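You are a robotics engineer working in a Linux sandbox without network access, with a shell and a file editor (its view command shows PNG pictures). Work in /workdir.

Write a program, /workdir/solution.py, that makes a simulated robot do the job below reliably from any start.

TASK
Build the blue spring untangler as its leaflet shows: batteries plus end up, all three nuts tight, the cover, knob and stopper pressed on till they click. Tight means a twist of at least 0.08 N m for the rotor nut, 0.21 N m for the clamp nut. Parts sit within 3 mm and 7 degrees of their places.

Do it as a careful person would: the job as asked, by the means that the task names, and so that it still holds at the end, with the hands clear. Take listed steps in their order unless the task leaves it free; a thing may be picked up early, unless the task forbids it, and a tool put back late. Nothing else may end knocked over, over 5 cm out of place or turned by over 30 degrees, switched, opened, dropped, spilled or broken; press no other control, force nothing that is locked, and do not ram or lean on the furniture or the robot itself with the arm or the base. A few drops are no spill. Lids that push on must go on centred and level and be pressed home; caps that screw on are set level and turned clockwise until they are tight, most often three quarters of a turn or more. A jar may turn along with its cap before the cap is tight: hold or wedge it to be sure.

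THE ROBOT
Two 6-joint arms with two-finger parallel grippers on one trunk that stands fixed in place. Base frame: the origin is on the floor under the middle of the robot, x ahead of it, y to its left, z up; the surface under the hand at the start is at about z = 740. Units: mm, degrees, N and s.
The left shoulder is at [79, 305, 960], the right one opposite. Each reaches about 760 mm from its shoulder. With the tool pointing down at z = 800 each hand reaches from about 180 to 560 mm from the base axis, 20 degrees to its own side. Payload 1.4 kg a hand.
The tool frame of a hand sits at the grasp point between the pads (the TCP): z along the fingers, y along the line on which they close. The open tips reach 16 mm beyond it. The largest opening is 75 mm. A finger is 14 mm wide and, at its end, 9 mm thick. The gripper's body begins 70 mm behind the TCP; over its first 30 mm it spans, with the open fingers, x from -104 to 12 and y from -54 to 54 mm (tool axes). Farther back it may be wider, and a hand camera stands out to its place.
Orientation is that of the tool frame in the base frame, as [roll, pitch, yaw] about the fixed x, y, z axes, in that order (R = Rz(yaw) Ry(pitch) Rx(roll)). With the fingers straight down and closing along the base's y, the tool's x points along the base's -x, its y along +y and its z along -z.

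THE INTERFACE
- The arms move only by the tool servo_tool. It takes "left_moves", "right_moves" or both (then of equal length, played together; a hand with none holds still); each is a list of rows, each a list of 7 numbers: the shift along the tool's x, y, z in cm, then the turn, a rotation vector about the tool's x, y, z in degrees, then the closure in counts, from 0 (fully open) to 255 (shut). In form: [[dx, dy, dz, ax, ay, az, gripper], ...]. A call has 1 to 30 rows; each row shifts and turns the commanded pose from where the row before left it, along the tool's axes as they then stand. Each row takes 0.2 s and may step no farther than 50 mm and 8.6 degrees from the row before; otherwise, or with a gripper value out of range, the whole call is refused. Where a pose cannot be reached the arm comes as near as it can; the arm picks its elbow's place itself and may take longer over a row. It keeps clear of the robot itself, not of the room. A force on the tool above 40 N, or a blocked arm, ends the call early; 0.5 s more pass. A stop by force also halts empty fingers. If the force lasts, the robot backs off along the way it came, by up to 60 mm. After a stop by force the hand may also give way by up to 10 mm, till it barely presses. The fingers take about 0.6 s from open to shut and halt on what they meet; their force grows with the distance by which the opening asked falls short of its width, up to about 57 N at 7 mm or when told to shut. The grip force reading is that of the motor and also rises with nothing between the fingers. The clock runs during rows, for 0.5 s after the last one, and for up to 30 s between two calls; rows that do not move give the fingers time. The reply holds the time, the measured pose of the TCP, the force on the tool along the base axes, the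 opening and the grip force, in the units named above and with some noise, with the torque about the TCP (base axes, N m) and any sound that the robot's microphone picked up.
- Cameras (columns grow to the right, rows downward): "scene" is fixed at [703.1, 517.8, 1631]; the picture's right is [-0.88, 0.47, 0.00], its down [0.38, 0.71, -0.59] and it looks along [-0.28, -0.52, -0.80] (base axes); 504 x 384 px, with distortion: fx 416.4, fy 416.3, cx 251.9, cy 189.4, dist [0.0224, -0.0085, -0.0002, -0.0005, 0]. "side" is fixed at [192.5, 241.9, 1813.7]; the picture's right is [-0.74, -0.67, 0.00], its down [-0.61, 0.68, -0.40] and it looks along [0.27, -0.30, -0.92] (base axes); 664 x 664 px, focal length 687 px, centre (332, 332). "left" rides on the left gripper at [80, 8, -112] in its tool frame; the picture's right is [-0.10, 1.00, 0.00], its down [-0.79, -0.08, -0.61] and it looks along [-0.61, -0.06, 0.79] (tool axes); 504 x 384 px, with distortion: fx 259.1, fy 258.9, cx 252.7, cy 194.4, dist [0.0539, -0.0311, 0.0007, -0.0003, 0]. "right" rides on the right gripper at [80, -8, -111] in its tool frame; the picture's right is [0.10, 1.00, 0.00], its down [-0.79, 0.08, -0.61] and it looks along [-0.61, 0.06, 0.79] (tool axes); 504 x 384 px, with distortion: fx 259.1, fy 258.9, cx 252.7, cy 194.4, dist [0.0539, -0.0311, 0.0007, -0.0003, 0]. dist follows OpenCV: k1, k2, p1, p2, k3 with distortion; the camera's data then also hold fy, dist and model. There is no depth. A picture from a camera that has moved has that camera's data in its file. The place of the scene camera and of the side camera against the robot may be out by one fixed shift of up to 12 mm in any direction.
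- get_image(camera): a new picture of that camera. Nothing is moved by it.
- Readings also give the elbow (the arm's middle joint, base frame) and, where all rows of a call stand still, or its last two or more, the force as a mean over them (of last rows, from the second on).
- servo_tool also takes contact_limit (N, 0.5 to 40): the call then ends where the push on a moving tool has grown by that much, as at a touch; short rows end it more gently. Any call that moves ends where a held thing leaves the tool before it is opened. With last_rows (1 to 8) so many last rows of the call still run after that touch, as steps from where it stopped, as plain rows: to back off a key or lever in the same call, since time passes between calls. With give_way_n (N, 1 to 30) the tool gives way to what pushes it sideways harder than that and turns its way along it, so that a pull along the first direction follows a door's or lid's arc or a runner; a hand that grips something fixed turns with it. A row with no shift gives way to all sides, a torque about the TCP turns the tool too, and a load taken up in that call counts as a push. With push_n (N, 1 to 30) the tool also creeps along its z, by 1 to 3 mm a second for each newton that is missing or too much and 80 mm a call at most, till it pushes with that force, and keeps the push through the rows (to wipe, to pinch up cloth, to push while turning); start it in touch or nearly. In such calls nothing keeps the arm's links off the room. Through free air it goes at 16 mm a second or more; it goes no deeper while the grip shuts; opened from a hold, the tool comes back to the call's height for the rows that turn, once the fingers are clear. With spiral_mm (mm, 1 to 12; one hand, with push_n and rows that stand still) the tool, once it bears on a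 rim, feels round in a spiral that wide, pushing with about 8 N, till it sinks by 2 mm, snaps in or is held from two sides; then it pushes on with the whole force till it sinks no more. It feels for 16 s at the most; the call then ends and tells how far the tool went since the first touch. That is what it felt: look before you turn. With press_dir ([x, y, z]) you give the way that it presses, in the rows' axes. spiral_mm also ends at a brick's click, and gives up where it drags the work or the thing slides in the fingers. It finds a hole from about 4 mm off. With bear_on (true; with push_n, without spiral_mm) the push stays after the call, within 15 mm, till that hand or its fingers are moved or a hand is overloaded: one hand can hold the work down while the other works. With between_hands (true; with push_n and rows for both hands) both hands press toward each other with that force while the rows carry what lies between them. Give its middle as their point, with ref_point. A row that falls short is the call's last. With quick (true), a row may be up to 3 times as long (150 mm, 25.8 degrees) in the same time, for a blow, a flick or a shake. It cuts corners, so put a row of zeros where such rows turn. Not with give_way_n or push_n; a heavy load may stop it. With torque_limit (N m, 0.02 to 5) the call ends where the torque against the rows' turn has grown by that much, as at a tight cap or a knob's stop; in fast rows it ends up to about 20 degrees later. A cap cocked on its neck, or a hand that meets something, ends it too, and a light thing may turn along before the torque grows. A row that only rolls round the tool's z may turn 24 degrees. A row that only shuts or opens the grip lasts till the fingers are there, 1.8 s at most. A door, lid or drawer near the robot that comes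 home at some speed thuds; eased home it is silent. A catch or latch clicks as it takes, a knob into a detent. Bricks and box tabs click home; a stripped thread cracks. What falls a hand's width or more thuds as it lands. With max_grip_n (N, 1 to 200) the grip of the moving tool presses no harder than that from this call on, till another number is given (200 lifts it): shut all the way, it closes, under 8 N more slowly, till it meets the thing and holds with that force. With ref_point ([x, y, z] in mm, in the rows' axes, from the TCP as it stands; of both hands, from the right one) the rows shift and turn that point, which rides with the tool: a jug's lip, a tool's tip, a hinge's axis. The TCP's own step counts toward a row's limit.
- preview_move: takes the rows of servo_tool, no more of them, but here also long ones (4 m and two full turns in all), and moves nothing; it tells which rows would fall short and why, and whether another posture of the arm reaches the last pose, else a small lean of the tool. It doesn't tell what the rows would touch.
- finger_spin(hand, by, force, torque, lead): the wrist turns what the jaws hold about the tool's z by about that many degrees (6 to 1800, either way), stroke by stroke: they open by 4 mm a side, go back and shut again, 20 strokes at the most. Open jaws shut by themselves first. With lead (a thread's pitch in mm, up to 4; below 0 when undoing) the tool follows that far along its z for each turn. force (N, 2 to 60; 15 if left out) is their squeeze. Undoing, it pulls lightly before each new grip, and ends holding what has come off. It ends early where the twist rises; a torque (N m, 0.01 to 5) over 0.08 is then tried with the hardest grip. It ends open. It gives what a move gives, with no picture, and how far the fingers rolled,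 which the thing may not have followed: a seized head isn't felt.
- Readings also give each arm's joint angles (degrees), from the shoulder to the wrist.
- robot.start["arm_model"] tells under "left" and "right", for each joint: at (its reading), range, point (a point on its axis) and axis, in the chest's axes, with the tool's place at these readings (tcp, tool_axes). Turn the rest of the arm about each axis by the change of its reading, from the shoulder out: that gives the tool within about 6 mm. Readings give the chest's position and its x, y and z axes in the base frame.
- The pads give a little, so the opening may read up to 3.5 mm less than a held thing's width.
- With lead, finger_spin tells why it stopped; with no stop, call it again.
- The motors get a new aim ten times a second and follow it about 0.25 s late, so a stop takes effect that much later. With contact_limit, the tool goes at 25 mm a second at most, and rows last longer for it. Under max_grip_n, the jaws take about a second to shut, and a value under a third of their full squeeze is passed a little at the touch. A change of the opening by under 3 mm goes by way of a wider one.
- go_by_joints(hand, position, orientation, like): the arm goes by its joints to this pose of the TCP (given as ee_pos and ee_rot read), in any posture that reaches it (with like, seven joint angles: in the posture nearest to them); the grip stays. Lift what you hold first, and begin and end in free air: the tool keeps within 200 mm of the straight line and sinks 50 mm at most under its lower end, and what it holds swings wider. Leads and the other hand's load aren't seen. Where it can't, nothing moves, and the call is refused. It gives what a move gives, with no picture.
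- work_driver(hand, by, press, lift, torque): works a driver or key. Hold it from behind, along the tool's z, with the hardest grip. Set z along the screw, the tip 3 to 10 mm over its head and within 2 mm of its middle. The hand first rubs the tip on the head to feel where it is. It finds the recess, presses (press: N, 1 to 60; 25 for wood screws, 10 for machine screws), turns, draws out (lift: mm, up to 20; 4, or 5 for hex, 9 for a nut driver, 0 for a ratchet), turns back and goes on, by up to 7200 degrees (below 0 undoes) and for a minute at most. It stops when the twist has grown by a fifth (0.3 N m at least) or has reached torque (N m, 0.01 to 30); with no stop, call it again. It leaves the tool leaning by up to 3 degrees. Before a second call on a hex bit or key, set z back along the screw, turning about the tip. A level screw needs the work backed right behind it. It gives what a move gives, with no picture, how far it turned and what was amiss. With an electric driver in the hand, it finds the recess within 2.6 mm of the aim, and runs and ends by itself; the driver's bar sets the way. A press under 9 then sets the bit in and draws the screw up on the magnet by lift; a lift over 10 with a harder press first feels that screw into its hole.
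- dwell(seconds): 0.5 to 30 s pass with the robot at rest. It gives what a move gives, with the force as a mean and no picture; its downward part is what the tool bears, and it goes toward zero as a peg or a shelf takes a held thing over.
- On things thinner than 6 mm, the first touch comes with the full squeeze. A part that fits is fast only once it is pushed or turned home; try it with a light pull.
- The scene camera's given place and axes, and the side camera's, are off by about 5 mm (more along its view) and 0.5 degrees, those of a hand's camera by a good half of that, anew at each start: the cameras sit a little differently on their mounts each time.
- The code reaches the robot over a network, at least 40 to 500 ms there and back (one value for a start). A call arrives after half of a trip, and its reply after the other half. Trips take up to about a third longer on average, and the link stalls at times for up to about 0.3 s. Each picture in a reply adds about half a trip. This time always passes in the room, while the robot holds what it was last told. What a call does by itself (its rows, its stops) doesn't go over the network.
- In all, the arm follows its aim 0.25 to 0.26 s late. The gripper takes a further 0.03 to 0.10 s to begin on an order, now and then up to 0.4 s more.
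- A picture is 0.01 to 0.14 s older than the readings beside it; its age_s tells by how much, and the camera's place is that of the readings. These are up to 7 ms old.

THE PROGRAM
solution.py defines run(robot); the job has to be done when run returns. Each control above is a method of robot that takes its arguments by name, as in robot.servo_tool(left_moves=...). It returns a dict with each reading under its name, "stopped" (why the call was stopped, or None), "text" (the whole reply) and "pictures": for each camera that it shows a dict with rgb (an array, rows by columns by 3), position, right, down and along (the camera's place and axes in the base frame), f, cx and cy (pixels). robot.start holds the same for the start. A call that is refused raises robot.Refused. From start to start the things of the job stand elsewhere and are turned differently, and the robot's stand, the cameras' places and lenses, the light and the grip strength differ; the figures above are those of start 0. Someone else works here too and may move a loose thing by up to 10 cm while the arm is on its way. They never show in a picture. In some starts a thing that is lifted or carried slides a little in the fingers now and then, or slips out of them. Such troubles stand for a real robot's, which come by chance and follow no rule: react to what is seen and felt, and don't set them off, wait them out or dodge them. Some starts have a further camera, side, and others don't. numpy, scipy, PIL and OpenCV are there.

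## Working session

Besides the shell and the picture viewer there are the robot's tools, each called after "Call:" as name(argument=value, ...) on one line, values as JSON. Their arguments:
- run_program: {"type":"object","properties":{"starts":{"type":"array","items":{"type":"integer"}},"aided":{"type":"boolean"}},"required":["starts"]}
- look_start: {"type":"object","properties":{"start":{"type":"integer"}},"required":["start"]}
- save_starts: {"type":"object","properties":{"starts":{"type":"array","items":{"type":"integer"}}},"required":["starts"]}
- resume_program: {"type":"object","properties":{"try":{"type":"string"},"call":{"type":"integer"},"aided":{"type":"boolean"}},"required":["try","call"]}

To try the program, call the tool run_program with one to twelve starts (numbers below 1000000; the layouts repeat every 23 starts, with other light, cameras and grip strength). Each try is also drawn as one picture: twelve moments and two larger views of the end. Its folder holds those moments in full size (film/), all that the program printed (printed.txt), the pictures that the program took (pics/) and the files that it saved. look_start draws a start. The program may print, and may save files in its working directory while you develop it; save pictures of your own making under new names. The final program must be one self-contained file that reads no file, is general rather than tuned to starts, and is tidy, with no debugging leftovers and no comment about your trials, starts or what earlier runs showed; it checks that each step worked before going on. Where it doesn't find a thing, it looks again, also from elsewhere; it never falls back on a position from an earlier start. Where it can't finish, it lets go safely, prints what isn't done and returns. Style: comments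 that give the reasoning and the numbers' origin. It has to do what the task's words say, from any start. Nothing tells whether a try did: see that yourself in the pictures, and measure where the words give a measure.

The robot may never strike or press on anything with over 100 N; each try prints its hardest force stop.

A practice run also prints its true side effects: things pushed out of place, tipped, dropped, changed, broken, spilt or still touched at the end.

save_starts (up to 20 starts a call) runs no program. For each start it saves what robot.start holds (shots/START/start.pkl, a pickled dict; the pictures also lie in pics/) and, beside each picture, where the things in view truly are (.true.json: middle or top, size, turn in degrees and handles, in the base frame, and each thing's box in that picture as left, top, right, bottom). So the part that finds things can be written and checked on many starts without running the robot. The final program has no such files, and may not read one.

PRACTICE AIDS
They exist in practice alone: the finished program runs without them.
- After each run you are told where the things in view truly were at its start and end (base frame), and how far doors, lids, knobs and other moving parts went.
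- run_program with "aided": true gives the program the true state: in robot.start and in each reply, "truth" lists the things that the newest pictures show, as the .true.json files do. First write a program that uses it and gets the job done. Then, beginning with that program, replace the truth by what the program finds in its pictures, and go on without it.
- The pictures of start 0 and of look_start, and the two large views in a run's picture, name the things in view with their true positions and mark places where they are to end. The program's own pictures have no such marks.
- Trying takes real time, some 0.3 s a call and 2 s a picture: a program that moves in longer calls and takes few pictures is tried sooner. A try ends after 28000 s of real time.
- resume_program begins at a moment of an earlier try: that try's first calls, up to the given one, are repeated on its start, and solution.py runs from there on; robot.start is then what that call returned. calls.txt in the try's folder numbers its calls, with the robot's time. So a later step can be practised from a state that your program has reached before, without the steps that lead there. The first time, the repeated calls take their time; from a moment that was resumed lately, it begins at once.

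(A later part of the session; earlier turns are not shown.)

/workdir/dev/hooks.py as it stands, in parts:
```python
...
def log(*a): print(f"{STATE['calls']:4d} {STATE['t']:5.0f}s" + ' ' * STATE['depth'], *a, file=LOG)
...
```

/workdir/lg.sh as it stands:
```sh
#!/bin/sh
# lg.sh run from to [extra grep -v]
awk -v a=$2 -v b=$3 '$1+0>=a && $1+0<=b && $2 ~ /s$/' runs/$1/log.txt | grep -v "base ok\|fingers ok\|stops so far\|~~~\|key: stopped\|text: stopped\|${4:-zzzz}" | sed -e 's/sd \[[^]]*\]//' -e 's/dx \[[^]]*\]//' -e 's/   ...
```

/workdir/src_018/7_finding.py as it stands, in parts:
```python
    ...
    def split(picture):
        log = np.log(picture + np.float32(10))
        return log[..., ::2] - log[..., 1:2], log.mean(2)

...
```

View /workdir/v/a.png

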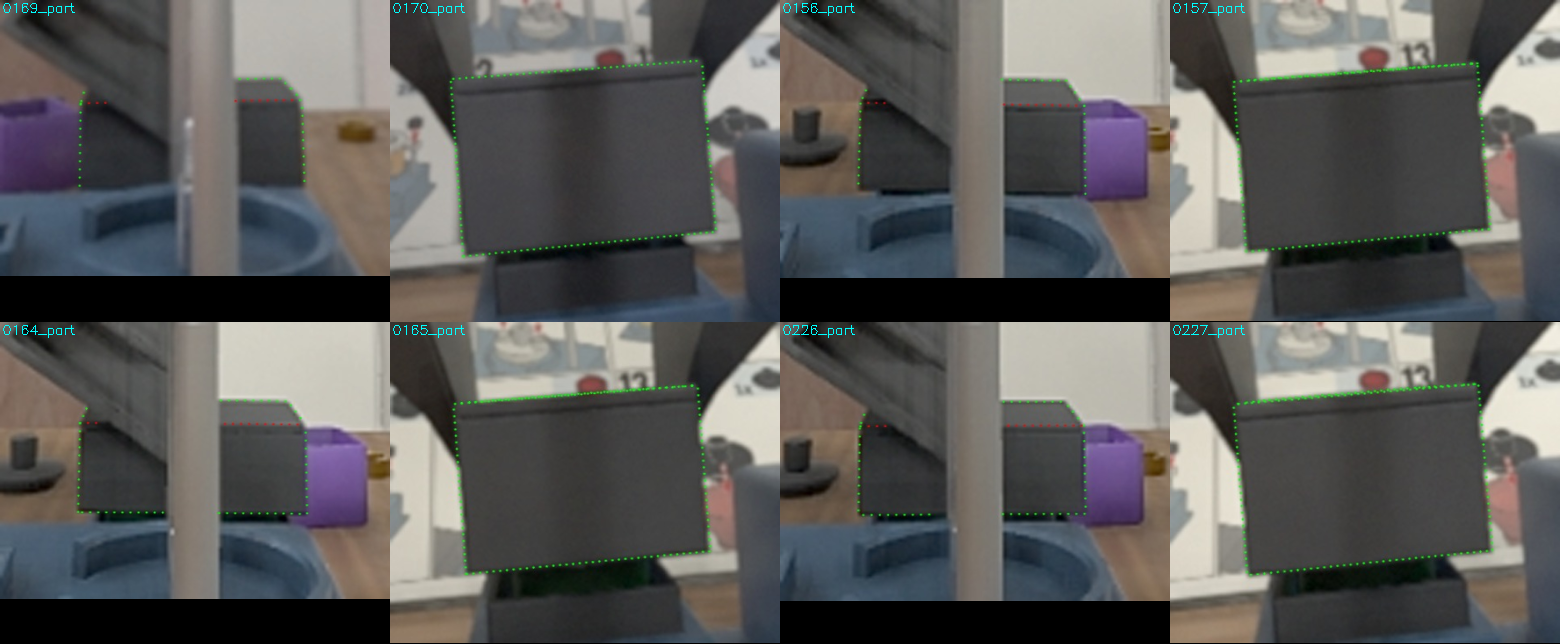

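```bash
cd /workdir && cat > st1.py <<'E'
import re,glob,sys,collections
T=collections.defaultdict(list); D=collections.defaultdict(list)
for f in sorted(glob.glob(f'runs/{sys.argv[1]}_*/log.txt')):
    kind=None; last=0; step=None
    for l in open(f):
        w=l.split()
        if len(w)<3 or not w[1].endswith('s') or not w[0].isdigit(): continue
        c=int(w[0]); t=int(w[1][:-1])
        if w[2]=='STEP' or w[2]=='finish':
            if step: D[step[0]].append(t-step[1])
            step=(' '.join(w[3:-2]),t)
        if w[2]=='insert': kind=' '.join(w[3:]); s=''; T[kind].append(''); t0=t
        elif kind and w[2]=='bear':
            z=float(re.findall(r'[-\d.]+',l[l.index('['):l.index(']')])[2]); T[kind][-1]+=('S' if t-tl>9 else '.')
        elif kind and w[2]=='align' and T[kind][-1][-1:] in ('.','S','p') and T[kind][-1]: T[kind][-1]+='|'
        elif kind and w[2]=='press': T[kind][-1]+='p'
        elif kind and w[2] in('let_go','SETBACK'): T[kind][-1]+='!'*(w[2]=='SETBACK'); kind=None
        if w[2]!='key:' and w[2]!='text:': tl=t
for k,v in T.items(): print(k,' '.join(v))
for k,v in D.items(): print(k,sorted(v))
E
python3 st1.py 018; ./lg.sh 018_start118 770 870 "settle\|park\|travel\|align\|do \|inspect\|prove\|r part" | cut -c1-150 | head -40
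```

```text
battery .. .. .. .. .. .. .. .. .. .. .. .. .. .. .. .. .. .. .. .. .. ..
speed knob ..p. .S.p. ..p ..p ..p .S.p. ..p. ..p ..p ..p. ..p
battery cover .S.p ..p .S.p....! ..p. .S.p.. ..p. ..p. .S|.S|.S|.S! ..p.. ..p. ..p. .S.p ..p.
spacer .S. .. .S. .. .. ... .S. ... .. .. .S. ...
rotor .. .. .. ... .S. .. .. .. .. .. ..
rotor nut .. .. .. .. .. .. .S|.. .. .. .. ..
peg .. .. .. .. .S|.S|.S. .. .. .S. .. .. .. .. .. .. .. .. .. .. .. .. .. !
cup .S. .S. .S|.S..|.S.. ! .S. .. .. .. .S. .. ..
drum .. ...|...|...|...! .. ! .. .. .. .. .. .. .. ..
chute .. .. .. .. .. .. .. .S. .. ..
plate .. .S.. .. .. .S. .. .. .. .. ..
clamp nut .S. .. .. .S. .. .. .. .. .. .. .. .. .. .. .. .. .S|.. .. .S. ..
hopper .. .. .S. .. .. .. .. .S. .. ..
stopper ..p ..p ..p ..p ..p ..p ..p ..p ..p ..p
0 battery [69, 72, 73, 78, 86, 88, 89, 89, 115, 119, 136]
1 battery [60, 62, 73, 75, 77, 80, 82, 84, 86, 99, 105]
2 speed knob [68, 70, 71, 73, 81, 86, 88, 90, 99, 107, 110]
3 battery cover [71, 97, 109, 113, 116, 132, 159, 185, 192, 295, 322]
4 spacer [76, 77, 78, 79, 82, 83, 91, 92, 108, 192, 197]
5 rotor [98, 111, 143, 164, 169, 169, 173, 174, 185, 195, 227]
6 rotor nut [476, 503, 514, 520, 523, 538, 546, 553, 556, 650, 692]
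7 peg [67, 70, 72, 80, 80, 84, 87, 92, 94, 167, 216]
8 peg [69, 74, 75, 76, 89, 91, 99, 108, 147, 199, 320]
9 cup [16, 69, 83, 86, 90, 93, 106, 114, 139, 161, 349]
10 drum [15, 81, 89, 99, 112, 166, 176, 200, 203, 235, 365]
11 chute [86, 97, 103, 109, 149, 151, 151, 164, 183, 260]
12 plate [80, 85, 86, 87, 88, 97, 99, 99, 112, 190]
13 clamp nut [272, 295, 314, 333, 350, 355, 358, 371, 374, 380]
14 clamp nut [438, 465, 467, 494, 498, 499, 527, 572, 601, 610]
15 hopper [70, 75, 78, 84, 87, 88, 94, 97, 100, 103]
16 stopper [62, 62, 71, 74, 74, 77, 77, 88, 96, 122]
 772 2091s l part ok sh 0.77 pr 0.73 n 193 d 310 -> [ 1.1 -0.1 117. ] lean 0.2 yaw -0.0 | err [ 1.8 1.6 -0.2] true tilt 1 yaw 48
 776 2098s l part ok sh 0.68 pr 0.63 n 199 d 319 -> [ 0.8 -1.1 80.5] lean 0.1 yaw -0.2 | err [1.9 2.8 0.3] true tilt 2 yaw 48
 778 2103s bear [-2. -1.7 65.8] lean 0.7 yaw -0.1 w 51.4 F [-3.9, -2.6, -1.8]
 779 2105s bear [ 0.1 2.1 62.8] lean 0.5 yaw -0.3 w 51.4 F [-5.5, -1.9, 0.8]
 780 2110s bear [ 0.2 0.7 62.2] lean 0.4 yaw 0.0 w 51.4 F [4.8, 2.1, 8.1]
 783 2116s l part ok sh 0.63 pr 0.59 n 199 d 319 -> [ 0.3 -0.1 78.2] lean 0.2 yaw -0.1 | err [ 2.2 2.5 -0. ] true tilt 3 yaw 48
 788 2124s l part ok sh 0.69 pr 0.64 n 196 d 319 -> [ 1.4 -0. 81.8] lean 0.2 yaw -0.0 | err [2.2 2.7 0.6] true tilt 0 yaw 48
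 790 2130s bear [-1.6 -1.7 69.1] lean 0.6 yaw -0.4 w 51.4 F [1.2, 0.0, -0.3]
 791 2132s bear [ 1.3 1.6 63.5] lean 0.7 yaw 0.1 w 51.3 F [5.6, 1.6, 4.3]
 792 2137s bear [-0.6 0.8 62.2] lean 0.5 yaw 0.1 w 51.3 F [5.9, 1.3, 8.2]
 795 2143s l part BAD sh 0.55 pr 0.51 n 199 d 319 -> [ 0.8 1.1 80.5] lean 0.1 yaw -0.0 | err [2.4 3.6 0.3] true tilt 3 yaw 48
 795 2143s l part ok sh 0.67 pr 0.64 n 199 d 320 -> [ 0.9 -2.5 79.9] lean 3.3 yaw -0.1 | err [ 2.7 1.7 -0.3] true tilt 3 yaw 48
 800 2152s l part ok sh 0.68 pr 0.64 n 193 d 319 -> [ 1.4 -0.4 82.3] lean 0.3 yaw -0.1 | err [2.1 2. 0.1] true tilt 0 yaw 48
 802 2157s bear [-1.4 -2.3 67.1] lean 0.6 yaw -0.2 w 51.3 F [1.6, 0.3, -1.0]
 803 2159s bear [ 1.1 1.4 63.2] lean 0.6 yaw -0.2 w 51.3 F [-1.1, -1.2, 1.2]
 804 2164s bear [-0.8 1.6 61.4] lean 0.7 yaw -0.1 w 51.3 F [3.4, 0.7, 7.3]
 809 2175s l part ok sh 0.61 pr 0.58 n 199 d 317 -> [-1.4 -0.2 79.1] lean 0.1 yaw 0.3 | err [ 2.3 2.1 -0.1] true tilt 3 yaw 49
 814 2183s l part ok sh 0.65 pr 0.61 n 190 d 316 -> [-1. 0.2 82.3] lean 0.1 yaw -0.0 | err [0.8 2.5 0.1] true tilt 1 yaw 48
 816 2188s bear [-1. -3. 66.8] lean 0.7 yaw -0.5 w 51.3 F [1.3, 0.3, 0.2]
 817 2191s bear [ 1.8 1.2 63.5] lean 0.6 yaw -0.3 w 51.3 F [6.1, 1.5, 5.4]
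 818 2196s bear [-1. 1.1 61.4] lean 0.9 yaw -0.2 w 51.3 F [2.9, 1.3, 5.9]
 818 2196s SETBACK the drum does not go in
 818 2196s recover
 821 2202s put_away
 823 2207s set_down 69.2
 829 2229s bear [-198.7 42.7 1.9] lean 0.3 yaw -14.7 w 51.2 F [-0.1, -0.3, 0.6]
 829 2229s let_go 69.2
 831 2231s grip 69 w 69.3 force 0.0
 839 2267s plan drum drum drum left cost 2 -38/35>-66/35 open 70/70 tcp [-1.4 3.8 56. ] final True cpu 417
 839 2267s take drum 
 842 2275s l part ok sh 0.95 pr 0.92 n 325 d 229 -> [-196.1 41.3 0.2] lean 0.6 yaw 28.8 | err [1.7 1.8 0. ] true tilt 0 yaw 34
 844 2280s l part ok sh 0.92 pr 0.87 n 432 d 181 -> [-195.9 41. 0.2] lean 0.6 yaw 28.2 | err [ 1.9 1.6 -0. ] true tilt 0 yaw 34
 847 2286s l part ok sh 0.90 pr 0.86 n 435 d 170 -> [-195.8 41.1 0.1] lean 0.5 yaw 28.0 | err [ 2. 1.6 -0.1] true tilt 0 yaw 34
 849 2290s grip 0 w 51.9 force 30.6
 851 2294s l part ok sh 0.87 pr 0.84 n 402 d 170 -> [-197.3 43.6 42.9] lean 0.2 yaw 27.7 | err [2.4 1.6 0.7] true tilt 1 yaw 34
 851 2294s insert drum 
 852 2302s watch 
 855 2306s l part ok sh 0.84 pr 0.80 n 402 d 170 -> [ -3.4 2.7 174. ] lean 0.5 yaw 0.4 | err [2.9 2.6 1.8] true tilt 1 yaw 7
 858 2309s l part ok sh 0.84 pr 0.80 n 402 d 170 -> [ -1.9 2.3 173.3] lean 0.3 yaw 0.0 | err [3.3 2.4 1.1] true tilt 1 yaw 6
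 862 2316s l part ok sh 0.87 pr 0.83 n 391 d 170 -> [ -0.5 0.7 116.7] lean 0.3 yaw 0.0 | err [2.5 2.2 0.5] true tilt 1 yaw 7
```

```bash
cd /workdir && X="settle\|park\|travel\|align\|do \|inspect\|watch"; ./lg.sh 018_start122 190 215 "$X" | cut -c1-150; echo; ./lg.sh 018_start122 562 690 "$X" | cut -c1-160
```

```text
 190 524s r part ok sh 0.76 pr 0.70 n 21 d 308 -> [ 0.6 0.8 159. ] lean 0.2 yaw -80.0 | err [-0.1 -1.3 -1. ] true tilt 2 yaw -10
 191 524s l part ok sh 0.88 pr 0.85 n 93 d 146 -> [ 0.7 -0.4 159.9] lean 1.3 yaw -80.3 | err [-0.3 -2.3 -0.2] true tilt 2 yaw -10
 193 530s r part ok sh 0.86 pr 0.74 n 21 d 316 -> [-1.1 1.1 96.1] lean 0.2 yaw -80.0 | err [-1. -1.9 -1. ] true tilt 1 yaw -10
 194 530s l part ok sh 0.99 pr 0.96 n 97 d 145 -> [-0.9 1.4 96.7] lean 0.4 yaw -80.0 | err [-0.9 -1.5 -0.4] true tilt 1 yaw -10
 196 534s r part BAD sh 0.89 pr 0.83 n 18 d 317 -> [-0.5 -1.3 81.6] lean 0.1 yaw -80.0 | err [-0.5 -2.2 -0.4] true tilt 0 yaw -10
 197 534s l part ok sh 0.96 pr 0.92 n 96 d 145 -> [-0.5 -1.3 81.9] lean 0.2 yaw -80.1 | err [-0.5 -2.2 -0.1] true tilt 0 yaw -10
 198 539s bear [-1.4 0.5 68. ] lean 0.5 yaw -79.9 w 22.5 F [-0.2, 1.3, -0.6]
 199 542s bear [-0.6 -0.9 55.6] lean 0.3 yaw -80.0 w 22.5 F [3.4, -2.4, 2.3]
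 199 542s let_go 27.6
 201 544s grip 28 w 27.3 force 0.0
 202 550s confirm spacer left
 203 550s r part ok sh 0.79 pr 0.70 n 29 d 325 -> [ 0.1 0.5 59.4] lean 0.4 yaw -79.8 | err [ 0.2 -2.6 3.3] true tilt 0 yaw -16
 204 550s l part BAD sh 1.00 pr 0.98 n 16 d 212 -> [ 0.1 0.5 59.3] lean 0.4 yaw -79.8 | err [ 0.1 -2.4 3.3] true tilt 0 yaw -16
 204 550s SETBACK the spacer does not sit right
 204 550s recover
 209 563s plan spacer spacer spacer left cost 14 1/58>0/58 open 30/30 tcp [-1.6 -8.9 17. ] final True cpu 124
 209 563s take spacer 
 214 593s l part ok sh 0.86 pr 0.78 n 70 d 142 -> [-4.2 0.3 57.2] lean 0.3 yaw -79.8 | err [-4.3 -2.6 1.1] true tilt 0 yaw -16

 565 1599s prove cup 0.73 [ 54. 263.9 -0.1] lean 0.9 yaw 57.9 | err [ 0.7 1.8 -0.9] true tilt 0 yaw 57
 565 1599s plan cup cup cup left cost 2 58/30>1/30 open 62/62 tcp [-3. 0. 32.] final True cpu 250
 565 1599s take cup 
 568 1606s l part ok sh 0.91 pr 0.82 n 320 d 183 -> [ 53.5 265.3 0.2] lean 0.7 yaw 56.9 | err [ 0.2 3.2 -0.6] true tilt 0 yaw 57
 571 1612s l part ok sh 0.81 pr 0.70 n 330 d 164 -> [ 53.6 265.2 0.3] lean 0.8 yaw 57.0 | err [ 0.3 3.1 -0.5] true tilt 0 yaw 57
 573 1616s l part ok sh 0.62 pr 0.58 n 330 d 153 -> [ 53.7 265. 0.4] lean 0.7 yaw 57.0 | err [ 0.4 2.9 -0.4] true tilt 0 yaw 57
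 578 1629s grip 0 w 45.0 force 26.6
 580 1633s l part ok sh 0.65 pr 0.62 n 315 d 153 -> [ 54.3 263.3 46.2] lean 0.4 yaw 56.2 | err [0.1 2.4 0.5] true tilt 0 yaw 57
 580 1633s insert cup 
 582 1647s SETBACK the left arm was stopped: stopped in row 27 (left hand): the held thing left the tool
 582 1647s recover
 584 1649s SETBACK the cup has slipped from the fingers
 586 1654s search 
 598 1683s prove cup 0.66 [-87.8 4. 9.6] lean 0.7 yaw 90.8 | err [ 2. 5.4 -1.2] true tilt 0 yaw 0
 598 1683s plan cup cup cup left cost 2 1/35>11/35 open 52/58 tcp [ 0. 4. 32.] final False cpu 266
 598 1683s aside left cost 2 1/35>11/35 open 52/58 tcp [ 0. 4. 32.] [-97.3 339. 0. ]
 598 1683s shift_aside cup 
 598 1683s take cup 
 601 1698s l part ok sh 0.69 pr 0.58 n 325 d 179 -> [-95.6 1.4 12.1] lean 3.4 yaw 90.3 | err [-4.8 2.8 1.3] true tilt 0 yaw 0
 603 1702s l part ok sh 0.62 pr 0.52 n 315 d 162 -> [-97.3 1. 12.7] lean 3.3 yaw 90.3 | err [-6.4 2.4 1.9] true tilt 0 yaw 0
 605 1706s l part ok sh 0.50 pr 0.42 n 316 d 152 -> [-97.6 0.9 12.7] lean 3.0 yaw 90.4 | err [-6.6 2.3 1.9] true tilt 0 yaw 0
 606 1708s grip 0 w 45.1 force 26.2
 607 1709s grip 52 w 52.1 force 0.0
 607 1709s SETBACK the fingers did not close right on the cup
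 607 1709s recover
 612 1720s plan cup cup cup left cost 4 1/22>-69/25 open 58/58 tcp [ 0. 2. 32.] final False cpu 280
 612 1720s aside left cost 4 1/22>-69/25 open 58/58 tcp [ 0. 2. 32.] [-97.3 339.2 0. ]
 612 1720s shift_aside cup 
 612 1720s take cup 
 615 1739s l part ok sh 0.61 pr 0.53 n 330 d 199 -> [-95.8 2.6 12.5] lean 4.6 yaw 90.2 | err [-3.2 2.9 1.7] true tilt 0 yaw 0
 617 1743s l part ok sh 0.77 pr 0.63 n 323 d 165 -> [-96.8 2.5 13. ] lean 4.5 yaw 90.2 | err [-4.1 2.8 2.2] true tilt 0 yaw 0
 620 1749s l part ok sh 0.71 pr 0.56 n 331 d 155 -> [-97.2 2.3 13.1] lean 4.3 yaw 90.3 | err [-4.6 2.6 2.3] true tilt 0 yaw 0
 621 1751s grip 0 w 44.9 force 26.1
 622 1752s grip 58 w 58.1 force 0.1
 622 1752s SETBACK the fingers did not close right on the cup
 622 1752s recover
 626 1762s plan cup cup cup right cost 7 1/48>51/52 open 58/58 tcp [ 0. 7. 31.] final False cpu 293
 626 1762s aside right cost 7 1/48>51/52 open 58/58 tcp [ 0. 7. 31.] [-231.7 28.2 0. ]
 626 1762s shift_aside cup 
 626 1762s take cup 
 630 1782s r part ok sh 0.61 pr 0.56 n 300 d 167 -> [-100.9 0.9 14.4] lean 3.5 yaw 91.8 | err [-9.6 1. 3.7] true tilt 0 yaw 0
 632 1786s r part ok sh 0.73 pr 0.67 n 278 d 159 -> [-101.2 0.6 14.3] lean 2.8 yaw 91.4 | err [-10.2 0.7 3.5] true tilt 0 yaw 0
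 636 1795s r part ok sh 0.81 pr 0.72 n 155 d 154 -> [-101.4 0.6 13.7] lean 2.6 yaw 91.4 | err [-10.3 0.8 2.9] true tilt 0 yaw 0
 637 1798s grip 0 w 45.2 force 31.1
 638 1799s grip 58 w 58.1 force 0.0
 638 1799s SETBACK the fingers did not close right on the cup
 638 1799s recover
 648 1843s prove cup 0.80 [-90.7 0.6 11. ] lean 0.8 yaw -179.1 | err [-0.6 1.5 0.2] true tilt 0 yaw 1
 648 1843s plan cup cup cup left cost 14 2/58>1/58 open 62/62 tcp [ 8. -0. 33.] final True cpu 321
 648 1843s take cup 
 651 1860s l part ok sh 0.64 pr 0.58 n 302 d 155 -> [-92.8 -0.4 13. ] lean 0.5 yaw 179.3 | err [-2.7 0.7 2.2] true tilt 0 yaw 1
 653 1864s l part ok sh 0.68 pr 0.59 n 292 d 152 -> [-92.2 -0.2 12.8] lean 1.2 yaw 179.2 | err [-1.9 0.8 2. ] true tilt 0 yaw 1
 657 1872s l part ok sh 0.90 pr 0.80 n 160 d 147 -> [-91.8 -0.3 13.2] lean 1.3 yaw 179.3 | err [-1.4 0.8 2.4] true tilt 0 yaw 1
 661 1883s grip 0 w 45.3 force 26.2
 663 1886s l part ok sh 0.89 pr 0.82 n 173 d 144 -> [-93.6 0.4 55.4] lean 0.9 yaw 179.0 | err [-2.4 0.2 0.6] true tilt 1 yaw 0
 663 1886s insert cup 
 666 1896s r part ok sh 1.00 pr 0.97 n 56 d 306 -> [-89.2 0.3 93.6] lean 0.4 yaw -179.6 | err [ 0.6 1.2 -0.1] true tilt 1 yaw 1
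 667 1896s l part ok sh 0.95 pr 0.90 n 172 d 145 -> [-90.1 -0.2 94.9] lean 0.5 yaw -179.4 | err [-0.2 0.6 1.1] true tilt 1 yaw 1
 669 1903s r part ok sh 0.85 pr 0.77 n 81 d 318 -> [-89.8 0.4 23.9] lean 0.5 yaw -179.6 | err [-0. 1.4 0.2] true tilt 0 yaw 0
 670 1903s l part ok sh 0.87 pr 0.81 n 175 d 144 -> [-91.9 -0.1 24.2] lean 0.1 yaw -179.3 | err [-2. 0.9 0.5] true tilt 0 yaw 0
 672 1906s r part ok sh 0.94 pr 0.84 n 83 d 319 -> [-88.5 0.5 20.3] lean 0.1 yaw -179.9 | err [ 0.3 3.5 -0.4] true tilt 0 yaw -1
 673 1906s l part ok sh 0.91 pr 0.80 n 172 d 144 -> [-90.5 -1.5 21.4] lean 0.1 yaw 180.0 | err [-1.6 1.4 0.6] true tilt 0 yaw -1
 674 1912s bear [-89. -3.2 15.1] lean 0.6 yaw 179.8 w 45.3 F [0.9, 0.5, 1.0]
 676 1924s bear [-92.8 1.3 10.3] lean 0.5 yaw 179.9 w 45.6 F [0.2, -0.7, 0.0]
 677 1926s bear [-91.4 1.3 10.1] lean 0.4 yaw 180.0 w 45.6 F [-0.9, 0.5, 3.5]
 677 1926s let_go 62.0
 679 1929s grip 62 w 61.6 force 0.1
 680 1933s confirm cup left
 681 1933s r part ok sh 0.95 pr 0.87 n 118 d 322 -> [-90.2 1.1 11.1] lean 0.0 yaw -179.8 | err [-0.4 1. 0.3] true tilt 0 yaw 0
 682 1933s l part ok sh 0.69 pr 0.60 n 307 d 161 -> [-91. 0.7 11.6] lean 0.5 yaw 179.4 | err [-1.1 0.4 0.9] true tilt 0 yaw 0
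 682 1933s STEP 10 drum cpu 326
 686 1948s prove drum 0.88 [ 112.4 -260. -2.1] lean 0.4 yaw -158.7 | err [-3.1 -4.5 -2.3] true tilt 0 yaw -157
 686 1948s plan drum drum drum right cost 2 2/35>101/35 open 70/70 tcp [ 3.8 -1.4 56. ] final False cpu 344
 686 1948s aside right cost 2 2/35>101/35 open 70/70 tcp [ 3.8 -1.4 56. ] [-230.8 29.2 0. ]
 686 1948s shift_aside drum 
 686 1948s take drum 
 690 1972s r part ok sh 0.98 pr 0.92 n 373 d 200 -> [ 111.9 -259.2 -0.1] lean 0.4 yaw -158.7 | err [-3.6 -3.8 -0.3] true tilt 0 yaw -157
```

```bash
cd /workdir && wc -l src/*.py dev/*.py && cat src/1_geometry.py src/4_arms.py
```

```text
   184 src/1_geometry.py
   260 src/2_shapes.py
   201 src/3_vision.py
   252 src/4_arms.py
   443 src/5_planner.py
   314 src/6_workshop.py
   309 src/7_finding.py
   470 src/8_job.py
     2 dev/cfg.py
     1 dev/cfg2.py
    14 dev/dbg.py
    29 dev/ex1.py
    55 dev/ex2.py
    53 dev/ex3.py
    50 dev/ex4.py
    22 dev/ex5.py
   140 dev/hooks.py
    57 dev/kin.py
    23 dev/probe.py
    32 dev/run1.py
    26 dev/run2.py
    59 dev/screw1.py
    20 dev/shape.py
   283 dev/vis.py
  3299 total
"""Build the spring untangler with two soft arms, guided by the two hand cameras.

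The arms read their own pose some millimetres and degrees wrong, while the parts fit with about half a
millimetre to spare. So whatever matters is measured in pictures: shapes of the base, the parts and the
fingers are laid on the edges that a camera sees, and one Kalman filter keeps what that tells about the
arms and the part in hand. One hand works; the other looks on from the side, which gives the depth that
the working hand's camera lacks. Units: mm, degrees, N. Poses are 4 x 4 matrices in the robot's base frame.
"""
import contextlib
import copy
import math

import cv2
import numpy as np
from scipy.spatial import cKDTree
from scipy.spatial.transform import Rotation

TABLE = 740.0


class Setback(Exception):
    """Something did not go as planned; the step is to be taken up anew from what can be seen."""


class Slip(Setback):
    """The robot has felt a held thing move in the fingers."""


class Hopeless(Exception):
    """The job can't be finished."""


# ---------------------------------------------------------------- poses

def spin(axis, degrees):
    a, i, j = np.radians(degrees), (axis + 1) % 3, (axis + 2) % 3
    T = np.zeros(np.shape(a) + (4, 4))
    T[..., axis, axis] = T[..., 3, 3] = 1
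    T[..., i, i] = T[..., j, j] = np.cos(a)
    T[..., j, i], T[..., i, j] = np.sin(a), -np.sin(a)
    return T


def Rx(degrees):
    return spin(0, degrees)


def Ry(degrees):
    return spin(1, degrees)


def Rz(degrees):
    return spin(2, degrees)


def shift(x, y, z):
    return pose(np.eye(3), (x, y, z))


def up(z):
    return shift(0, 0, z)


def pose(R, p):
    T = np.eye(4)
    T[:3, :3], T[:3, 3] = R, p
    return T


def inv(T):
    return pose(T[:3, :3].T, -T[:3, :3].T @ T[:3, 3])


def move(T, P):
    return np.asarray(P) @ T[:3, :3].T + T[:3, 3]


def twist(x):
    """Pose from a shift (mm) and a rotation vector (rad)."""
    return pose(cv2.Rodrigues(np.array(x[3:], float))[0], x[:3])


def untwist(T):
    return np.concatenate([T[:3, 3], cv2.Rodrigues(T[:3, :3])[0][:, 0]])


def adjoint(T):
    """Takes a twist from the frame T to the frame that T is given in."""
    R = T[:3, :3]
    return np.block([[R, np.cross(T[:3, 3], R.T).T], [np.zeros((3, 3)), R]])


def spread(mm, degrees):
    """Covariance of a twist whose six errors are independent."""
    return np.diag(np.r_[np.ones(3) * mm, np.radians(np.ones(3) * degrees)] ** 2)


def norm(v):
    return np.linalg.norm(v, axis=-1)


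def unit(v):
    return v / (norm(v)[..., None] + 1e-12)


def wrap(degrees, period=360):
    return (degrees + period / 2) % period - period / 2


def bearing(v):
    return math.degrees(math.atan2(v[1], v[0]))


def lean(T):
    """Angle between the pose's z and the vertical."""
    return math.degrees(math.acos(np.clip(T[2, 2], -1, 1)))


# ---------------------------------------------------------------- the arm's links
# Lengths and ranges are those of robot.start["arm_model"]. The six joints that move are, in this order:
# shoulder yaw, shoulder pitch, elbow, wrist pitch, wrist side tilt, roll.

DOWN = Ry(180)
UPPER_ARM, FOREARM = 264.0, math.hypot(245, 60)
STRAIGHT = math.degrees(math.atan2(60, 245))
BENT = 19  # with the elbow any straighter the arm stays short of its aim, and its friction reads as a large force
LOWEST = np.array([-148, -88, STRAIGHT, -88, -88, -118])
HIGHEST = np.array([148, 118, 175, 88, 88, 118])
AXES = (2, 1, 1, 1, 0, 2)
LINKS = (np.eye(4), shift(20, 0, 0), up(264) @ Ry(-90), shift(245, 0, 60) @ Ry(-90), up(-74), np.eye(4))
TOOL = shift(-44, 0, -166.3) @ DOWN


def shoulder(side):
    """side is 1 for the left arm and -1 for the right."""
    return np.array([60.0, 300.0 * side, 960.0])


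def chain(side, q):
    """Frames of the six joints and of the tool."""
    frames = [shift(*shoulder(side))]
    for link, axis, angle in zip(LINKS, AXES, q):
        frames.append(frames[-1] @ link @ spin(axis, angle))
    return frames[1:] + [frames[-1] @ TOOL]


def forward(side, q):
    return chain(side, q)[-1]


def backward(side, T, least=1):
    """Joint angles (elbow up) for one tool pose or a stack of them.

    An arm that is too short by up to 10 mm points at the pose with its elbow bent by least degrees; beyond that, NaN.
    """
    F = T @ inv(TOOL)
    W = F[..., :3, 3] - shoulder(side)
    yaw = np.degrees(np.arctan2(W[..., 1], W[..., 0]))
    M = Rz(-yaw) @ F
    pitch = np.arctan2(M[..., 0, 2], M[..., 2, 2])
    r, z = norm(W[..., :2]) - 20 + 74 * np.sin(pitch), W[..., 2] + 74 * np.cos(pitch)
    c = (r * r + z * z - UPPER_ARM ** 2 - FOREARM ** 2) / (2 * UPPER_ARM * FOREARM)
    c = np.where((c > -1) & (c < 1.075), np.minimum(c, math.cos(math.radians(least))), np.nan)
    bend = np.arccos(c)
    upper = np.degrees(np.arctan2(r, z) - np.arctan2(FOREARM * np.sin(bend), UPPER_ARM + FOREARM * c))
    elbow = np.degrees(bend) + STRAIGHT
    return np.stack([yaw, upper, elbow, 180 + np.degrees(pitch) - upper - elbow,
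                     -np.degrees(np.arcsin(np.clip(M[..., 1, 2], -1, 1))),
                     np.degrees(np.arctan2(M[..., 1, 0], M[..., 1, 1]))], -1)


def jacobian(side, q, point):
    """Shift of a point that rides with the tool (mm) and turn of the tool (rad) per radian of each joint."""
    frames = chain(side, q)
    axes = np.array([F[:3, axis] for F, axis in zip(frames, AXES)])
    return np.vstack([np.cross(axes, point - np.array(frames)[:6, :3, 3]).T, axes.T])


def strain(q):
    """Cost of a posture: infinite beyond the joints' ends, and rising near them and as the elbow straightens."""
    room = np.minimum(q - LOWEST, HIGHEST - q)
    cost = ((np.maximum([12, 12, 45, 12, 25, 25] - room, 0) / [6, 6, 15, 6, 12, 12]) ** 2).sum(-1)
    cost += (np.maximum(BENT + 14 - room[..., 2], 0) / 4) ** 2
    return np.where((room > [3, 3, BENT + 2, 3, 3, 3]).all(-1), cost + (q[..., 4] / 60) ** 2, np.inf)


# ---------------------------------------------------------------- what is believed

class Estimate:
    """A pose T, and how its twist depends (J) on the errors of the belief."""

    def __init__(self, T, J):
        self.T, self.J = T, J

    def __matmul__(self, other):
        T, J = (other.T, other.J) if isinstance(other, Estimate) else (other, 0)
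        return Estimate(self.T @ T, adjoint(inv(T)) @ self.J + J)

    def inv(self):
        return Estimate(inv(self.T), -adjoint(self.T) @ self.J)


class Belief:
    """A Kalman filter over named values, each of them a pose or six angles."""

    def __init__(self, *names):
        self.rows = {name: slice(6 * k, 6 * k + 6) for k, name in enumerate(names)}
        self.value, self.P = dict.fromkeys(names, np.eye(4)), np.zeros((6 * len(names),) * 2)

    def __getitem__(self, name):
        return Estimate(self.value[name], np.eye(len(self.P))[self.rows[name]])

    def base(self):
        return self.value['base']

    def blur(self, name, doubt, keep=1.0):
        rows = self.rows[name]
        self.P[rows] *= keep
        self.P[:, rows] *= keep
        self.P[rows, rows] += doubt

    def reset(self, name, value, doubt):
        self.value[name] = value
        self.blur(name, doubt, 0.0)

    def doubt(self, estimate):
        return estimate.J @ self.P @ estimate.J.T

    def learn(self, predict, fit, doubt):
        """Take in a fit that began from predict() with this doubt; large corrections need a second pass."""
        J, done = predict().J, np.zeros(len(self.P))
        gain = self.P @ J.T @ np.linalg.inv(doubt)
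        for _ in range(3):
            change = gain @ (untwist(inv(predict().T) @ fit.T) + J @ done) - done
            done += change
            for name, rows in self.rows.items():
                old = self.value[name]
                self.value[name] = old + np.degrees(change[rows]) if old.ndim == 1 else old @ twist(change[rows])
        self.P -= self.P @ J.T @ np.linalg.solve(np.eye(6) + fit.H @ doubt, fit.H @ J @ self.P)
        self.P = (self.P + self.P.T) / 2


# ---------------------------------------------------------------- an arm

class Arm:
    """Moves one arm by its joints. q are the joint angles as read, aim the pose last asked for.

    The joints are springs with friction; STIFFNESS (N mm per radian) and STICK (degrees that a joint stays behind)
    were measured on the robot. Shaking the aim to and fro by a little more than STICK frees them.
    The belief holds the arm's errors: it reads its joints wrong by fixed offsets, its camera sits a little off
    on the hand (mount), and what is left over (play) changes as the arm moves.
    """

    STIFFNESS = np.array([80e3, 80e3, 80e3, 10e3, 10e3, 10e3])
    STICK = np.array([0.26, 0.82, -0.55, 0.6, 0.55, 0.45])
    DYING = (1.8, 1.8, 1.7, 1.6, 1.5, 1.35, 1.2, 1.05, 0)
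    PLAY = spread(0.8, 0.25)
    FINGER = Mesh(*[box(*b) for b in STAIR]).points(11)
    CLOUDS = (FINGER, FINGER * [1, -1, 1], Mesh(*[box(*b) for b in BODY]).points(18), FOREARM_MESH.points(35), WRIST_MESH.points(30))

    def __init__(self, robot, belief, hand):
        self.robot, self.belief, self.hand, self.side = robot, belief, hand, 1 if hand == 'left' else -1
        self.opening, self.squeeze, self.aim, self.sag, self.q, self.heard = 75, 200, None, np.zeros(6), None, ''
        self.note(robot.start)
        self.lens = inv(self.reading(robot.start)) @ camera_pose(robot.start['pictures'][hand])
        belief.reset((hand, 'offsets'), np.zeros(6), np.diag(np.radians([1, 1, 1, 2.5, 2.5, 2.5]) ** 2))
        belief.reset((hand, 'mount'), np.eye(4), spread(3, 0.35))
        belief.reset((hand, 'play'), np.eye(4), self.PLAY)

    def reading(self, reply):
        return pose(Rotation.from_euler('xyz', reply[self.hand + '_ee_rot'], degrees=True).as_matrix(), reply[self.hand + '_ee_pos'])

    def note(self, reply):
        self.reply, self.width = reply, reply[self.hand + '_width']
        self.heard += str(reply.get('heard') or '')
        self.arrive(self.reading(reply))

    def clicked(self):
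        return 'snap' in self.heard or 'click' in self.heard

    def arrive(self, T):
        """What was known of the play fades over about 120 mm or 25 degrees; the shoulder's yaw has backlash besides."""
        q = backward(self.side, T)
        if np.isnan(q).any():
            return
        if self.q is not None:
            step, name = untwist(inv(forward(self.side, self.q)) @ T), (self.hand, 'play')
            keep = math.exp(-norm(step[:3]) / 120 - math.degrees(norm(step[3:])) / 25)
            slack = self.tool().J[:, self.belief.rows[self.hand, 'offsets']][:, 0] * math.radians(min(abs(q[0] - self.q[0]), 0.15))
            self.belief.value[name] = twist(keep * untwist(self.belief.value[name]))
            self.belief.blur(name, (1 - keep ** 2) * self.PLAY + np.outer(slack, slack), keep)
        self.q = q

    def tool(self, q=None):
        """Where the tool truly is, now or at the reading q."""
        offsets = self.belief[self.hand, 'offsets']
        true = (self.q if q is None else q) + offsets.T
        T = forward(self.side, true)
        J = np.kron(np.eye(2), T[:3, :3].T) @ jacobian(self.side, true, T[:3, 3])
        return Estimate(T, J @ offsets.J) @ self.belief[self.hand, 'play']

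    def camera(self, q=None):
        return self.tool(q) @ self.lens @ self.belief[self.hand, 'mount']

    def joints(self, T):
        """The readings at which the tool truly has the pose (or poses) T."""
        return backward(self.side, T @ inv(self.belief.value[self.hand, 'play']), BENT) - self.belief.value[self.hand, 'offsets']

    def frames(self, q):
        frames = chain(self.side, q + self.belief.value[self.hand, 'offsets'])
        return frames[-1] @ self.belief.value[self.hand, 'play'], frames[2], frames[3]

    def mesh(self, q=None):
        tool, elbow, wrist = self.frames(self.q if q is None else q)
        return (fingers(self.width) + PALM).at(tool) + FOREARM_MESH.at(elbow) + WRIST_MESH.at(wrist)

    def points(self, q=None):
        tool, elbow, wrist = self.frames(self.q if q is None else q)
        jaw = shift(0, self.width / 2, 0)
        return np.vstack([move(T, cloud) for T, cloud in zip((tool @ jaw, tool @ inv(jaw), tool, elbow, wrist), self.CLOUDS)])

    def view(self):
        view = View(self.robot.get_image(camera=self.hand)['pictures'][self.hand])
        self.arrive(view.T @ inv(self.lens))
        view.arm, view.q, view.T = self, self.q, self.camera().T
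        return view

    def take_aim(self):
        """Set the aim to where the arm is. Rows count from it; it is not known after a stop, and drifts over many rows."""
        q, s, T = self.q, self.side, forward(self.side, self.q)
        with contextlib.suppress(self.robot.Refused):
            self.note(self.robot.go_by_joints(
                hand=self.hand, position=T[:3, 3].tolist(), like=[-s * q[0], q[1], 0, q[2], q[3], 90 + s * q[4], s * q[5]],
                orientation=Rotation.from_matrix(T[:3, :3]).as_euler('xyz', degrees=True).tolist()))
        self.aim = forward(self.side, self.q) if self.reply.get('stopped') else T

    def begin(self, opening):
        """A fresh start with an empty hand, whose fingers go to this opening with the next move."""
        self.opening, self.aim, self.sag = opening, None, np.zeros(6)

    def send(self, way, pace=1.0, **options):
        """Aim at these joint angles in turn, a row or more for each; pace 1 is 40 mm or 8 degrees a row."""
        if self.aim is None:
            self.take_aim()
        aims, last = [], backward(self.side, self.aim)
        for q in way:
            far = max(norm(jacobian(self.side, x, forward(self.side, x)[:3, 3])[:3] @ np.radians(q - last)) for x in (last, q))
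            turn = max(norm(jacobian(self.side, x, 0)[3:] @ (q - last)) for x in (last, q))
            n = max(math.ceil(max(far / 40, turn / 8.2, np.abs(q - last).max() / 10) / pace), 1)
            aims += [forward(self.side, last + (q - last) * k / n) for k in range(1, n + 1)]
            last = q
        steps = [untwist(inv(a) @ b) for a, b in zip([self.aim] + aims, aims)]
        rows = [np.r_[x[:3] / 10, np.degrees(x[3:])].round(5).tolist() + [round(255 * max(1 - self.opening / 75, 0))] for x in steps]
        for first in range(0, len(rows), 30):
            self.note(self.robot.servo_tool(**{self.hand + '_moves': rows[first:first + 30]}, max_grip_n=self.squeeze, **options))
            trouble = self.reply['stopped'] or 'would meet' in self.reply['text'] and 'it would meet the robot'
            if trouble:
                self.aim = None
                raise (Slip if 'left the tool' in trouble else Setback)(f'the {self.hand} arm was stopped: {trouble}')
            self.aim = aims[:first + 30][-1]

    def shaken(self, way, strengths):
        """The shoulder's friction grows with its load, by about a third from a middling to a full reach."""
        stick = self.STICK * [1, np.clip(0.7 + way[-1][1] / 80, 0.8, 1.35), 1, 1, 1, 1]
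        return [q + stick * strength * (-1) ** k for k, (q, strength) in enumerate(zip(way, strengths))]

    def miss(self, q, upright=0.4):
        """How far the tool is from where it would be at the reading q (mm); height counts by the factor upright."""
        return norm((forward(self.side, q) - forward(self.side, self.q))[:3, 3] * [1, 1, upright])

    def settle(self, q, within, via=(), pace=1.0, upright=0.4):
        """Come to rest at the reading q, in free air.

        Each try scatters by 0.7 mm sideways and up to 3 mm in height; the mean of what is missing, as under a
        part's weight, is added to the aim.
        """
        for attempt in range(4):
            self.send([x + self.sag for x in list(via) + self.shaken([q] * 9, self.DYING)], pace)
            via, self.sag = (), np.clip(self.sag + (q - self.q) / (2 + attempt / 2), -1.2, 1.2)
            if self.miss(q, upright) < within * (1 + attempt / 6):
                return
        if self.miss(q) > within + 4:
            self.aim = None
            raise Setback(f'the {self.hand} arm stays {self.miss(q):.0f} mm from where it is sent')

    def line(self, T, step=8.0):
        """Readings along the straight way from here to the tool pose T."""
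        here = self.tool().T
        x = untwist(inv(here) @ T)
        n = math.ceil(max(norm(x[:3]), 150 * norm(x[3:])) / step + 1e-6)
        way = self.joints(np.array([here @ twist(x * k / n) for k in range(1, n + 1)]))
        if not np.isfinite(way).all():
            raise Setback('out of reach')
        return way

    def glide(self, T, within, step=8.0, upright=0.4):
        """Straight to the tool pose T, shaking on the way so that friction doesn't bend the line."""
        way = self.line(T, step)
        self.settle(way[-1], within, self.shaken(way, [1.4] * (len(way) - 1)), upright=upright)

    def grip(self, opening, squeeze=200, then=()):
        """Move the fingers while the arm stands still; then it may go on along a way."""
        self.opening, self.squeeze = opening, squeeze
        if self.aim is None:
            self.take_aim()
        self.send([backward(self.side, self.aim), *then])

    def straining(self, q, point, direction=(0, 0, -1)):
        """How far the aim must lie beyond the posture q for each newton of a push at this point."""
        return np.degrees(direction @ jacobian(self.side, q, point)[:3] / self.STIFFNESS)

    def bear(self, T, point, forces, radii=0.0, wiggle=0.0):
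        """Go straight down to the tool pose T, then push down at the point with these forces, a row for each.

        Meanwhile the aim circles at these radii, and turns to and fro about the point by wiggle degrees for
        each mm of them. An aim that simply lay deeper would push the part outward as well.
        """
        turn, radii = np.arange(len(forces)) * 0.75, radii * np.ones(len(forces))
        round_ = self.joints(np.array([shift(*point + [r * math.cos(a), r * math.sin(a), 0]) @ Rz(wiggle * r * math.sin(0.6 * a))
                                       @ shift(*-point) @ T for r, a in zip(radii, turn)]))
        way = np.vstack([self.line(T, 4), round_ + np.outer(forces, self.straining(self.q, point))])
        if not np.isfinite(way).all():
            raise Setback('out of reach')
        self.send(self.shaken(way + self.sag, [1.4] * (len(way) - 1) + [0]), 0.9)

    def pull(self, way):
        """Drag what the hand holds along this straight way; the pull grows by a newton whenever it stalls."""
        start, ahead, gone, force = self.tool().T, unit(way), 0, 1
        while gone < norm(way) - 3:
            if force > 20:
                raise Setback('the base does not slide')
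            q = self.joints(shift(*ahead * min(gone + 4, norm(way))) @ start)
            self.send(self.shaken([q + force * self.straining(q, start[:3, 3], ahead)] * 5, (1.5, 1.4, 1.2, 1.05, 0)))
            before, gone = gone, (self.tool().T - start)[:3, 3] @ ahead
            force += gone - before < 1.5
        self.send([self.q])
```

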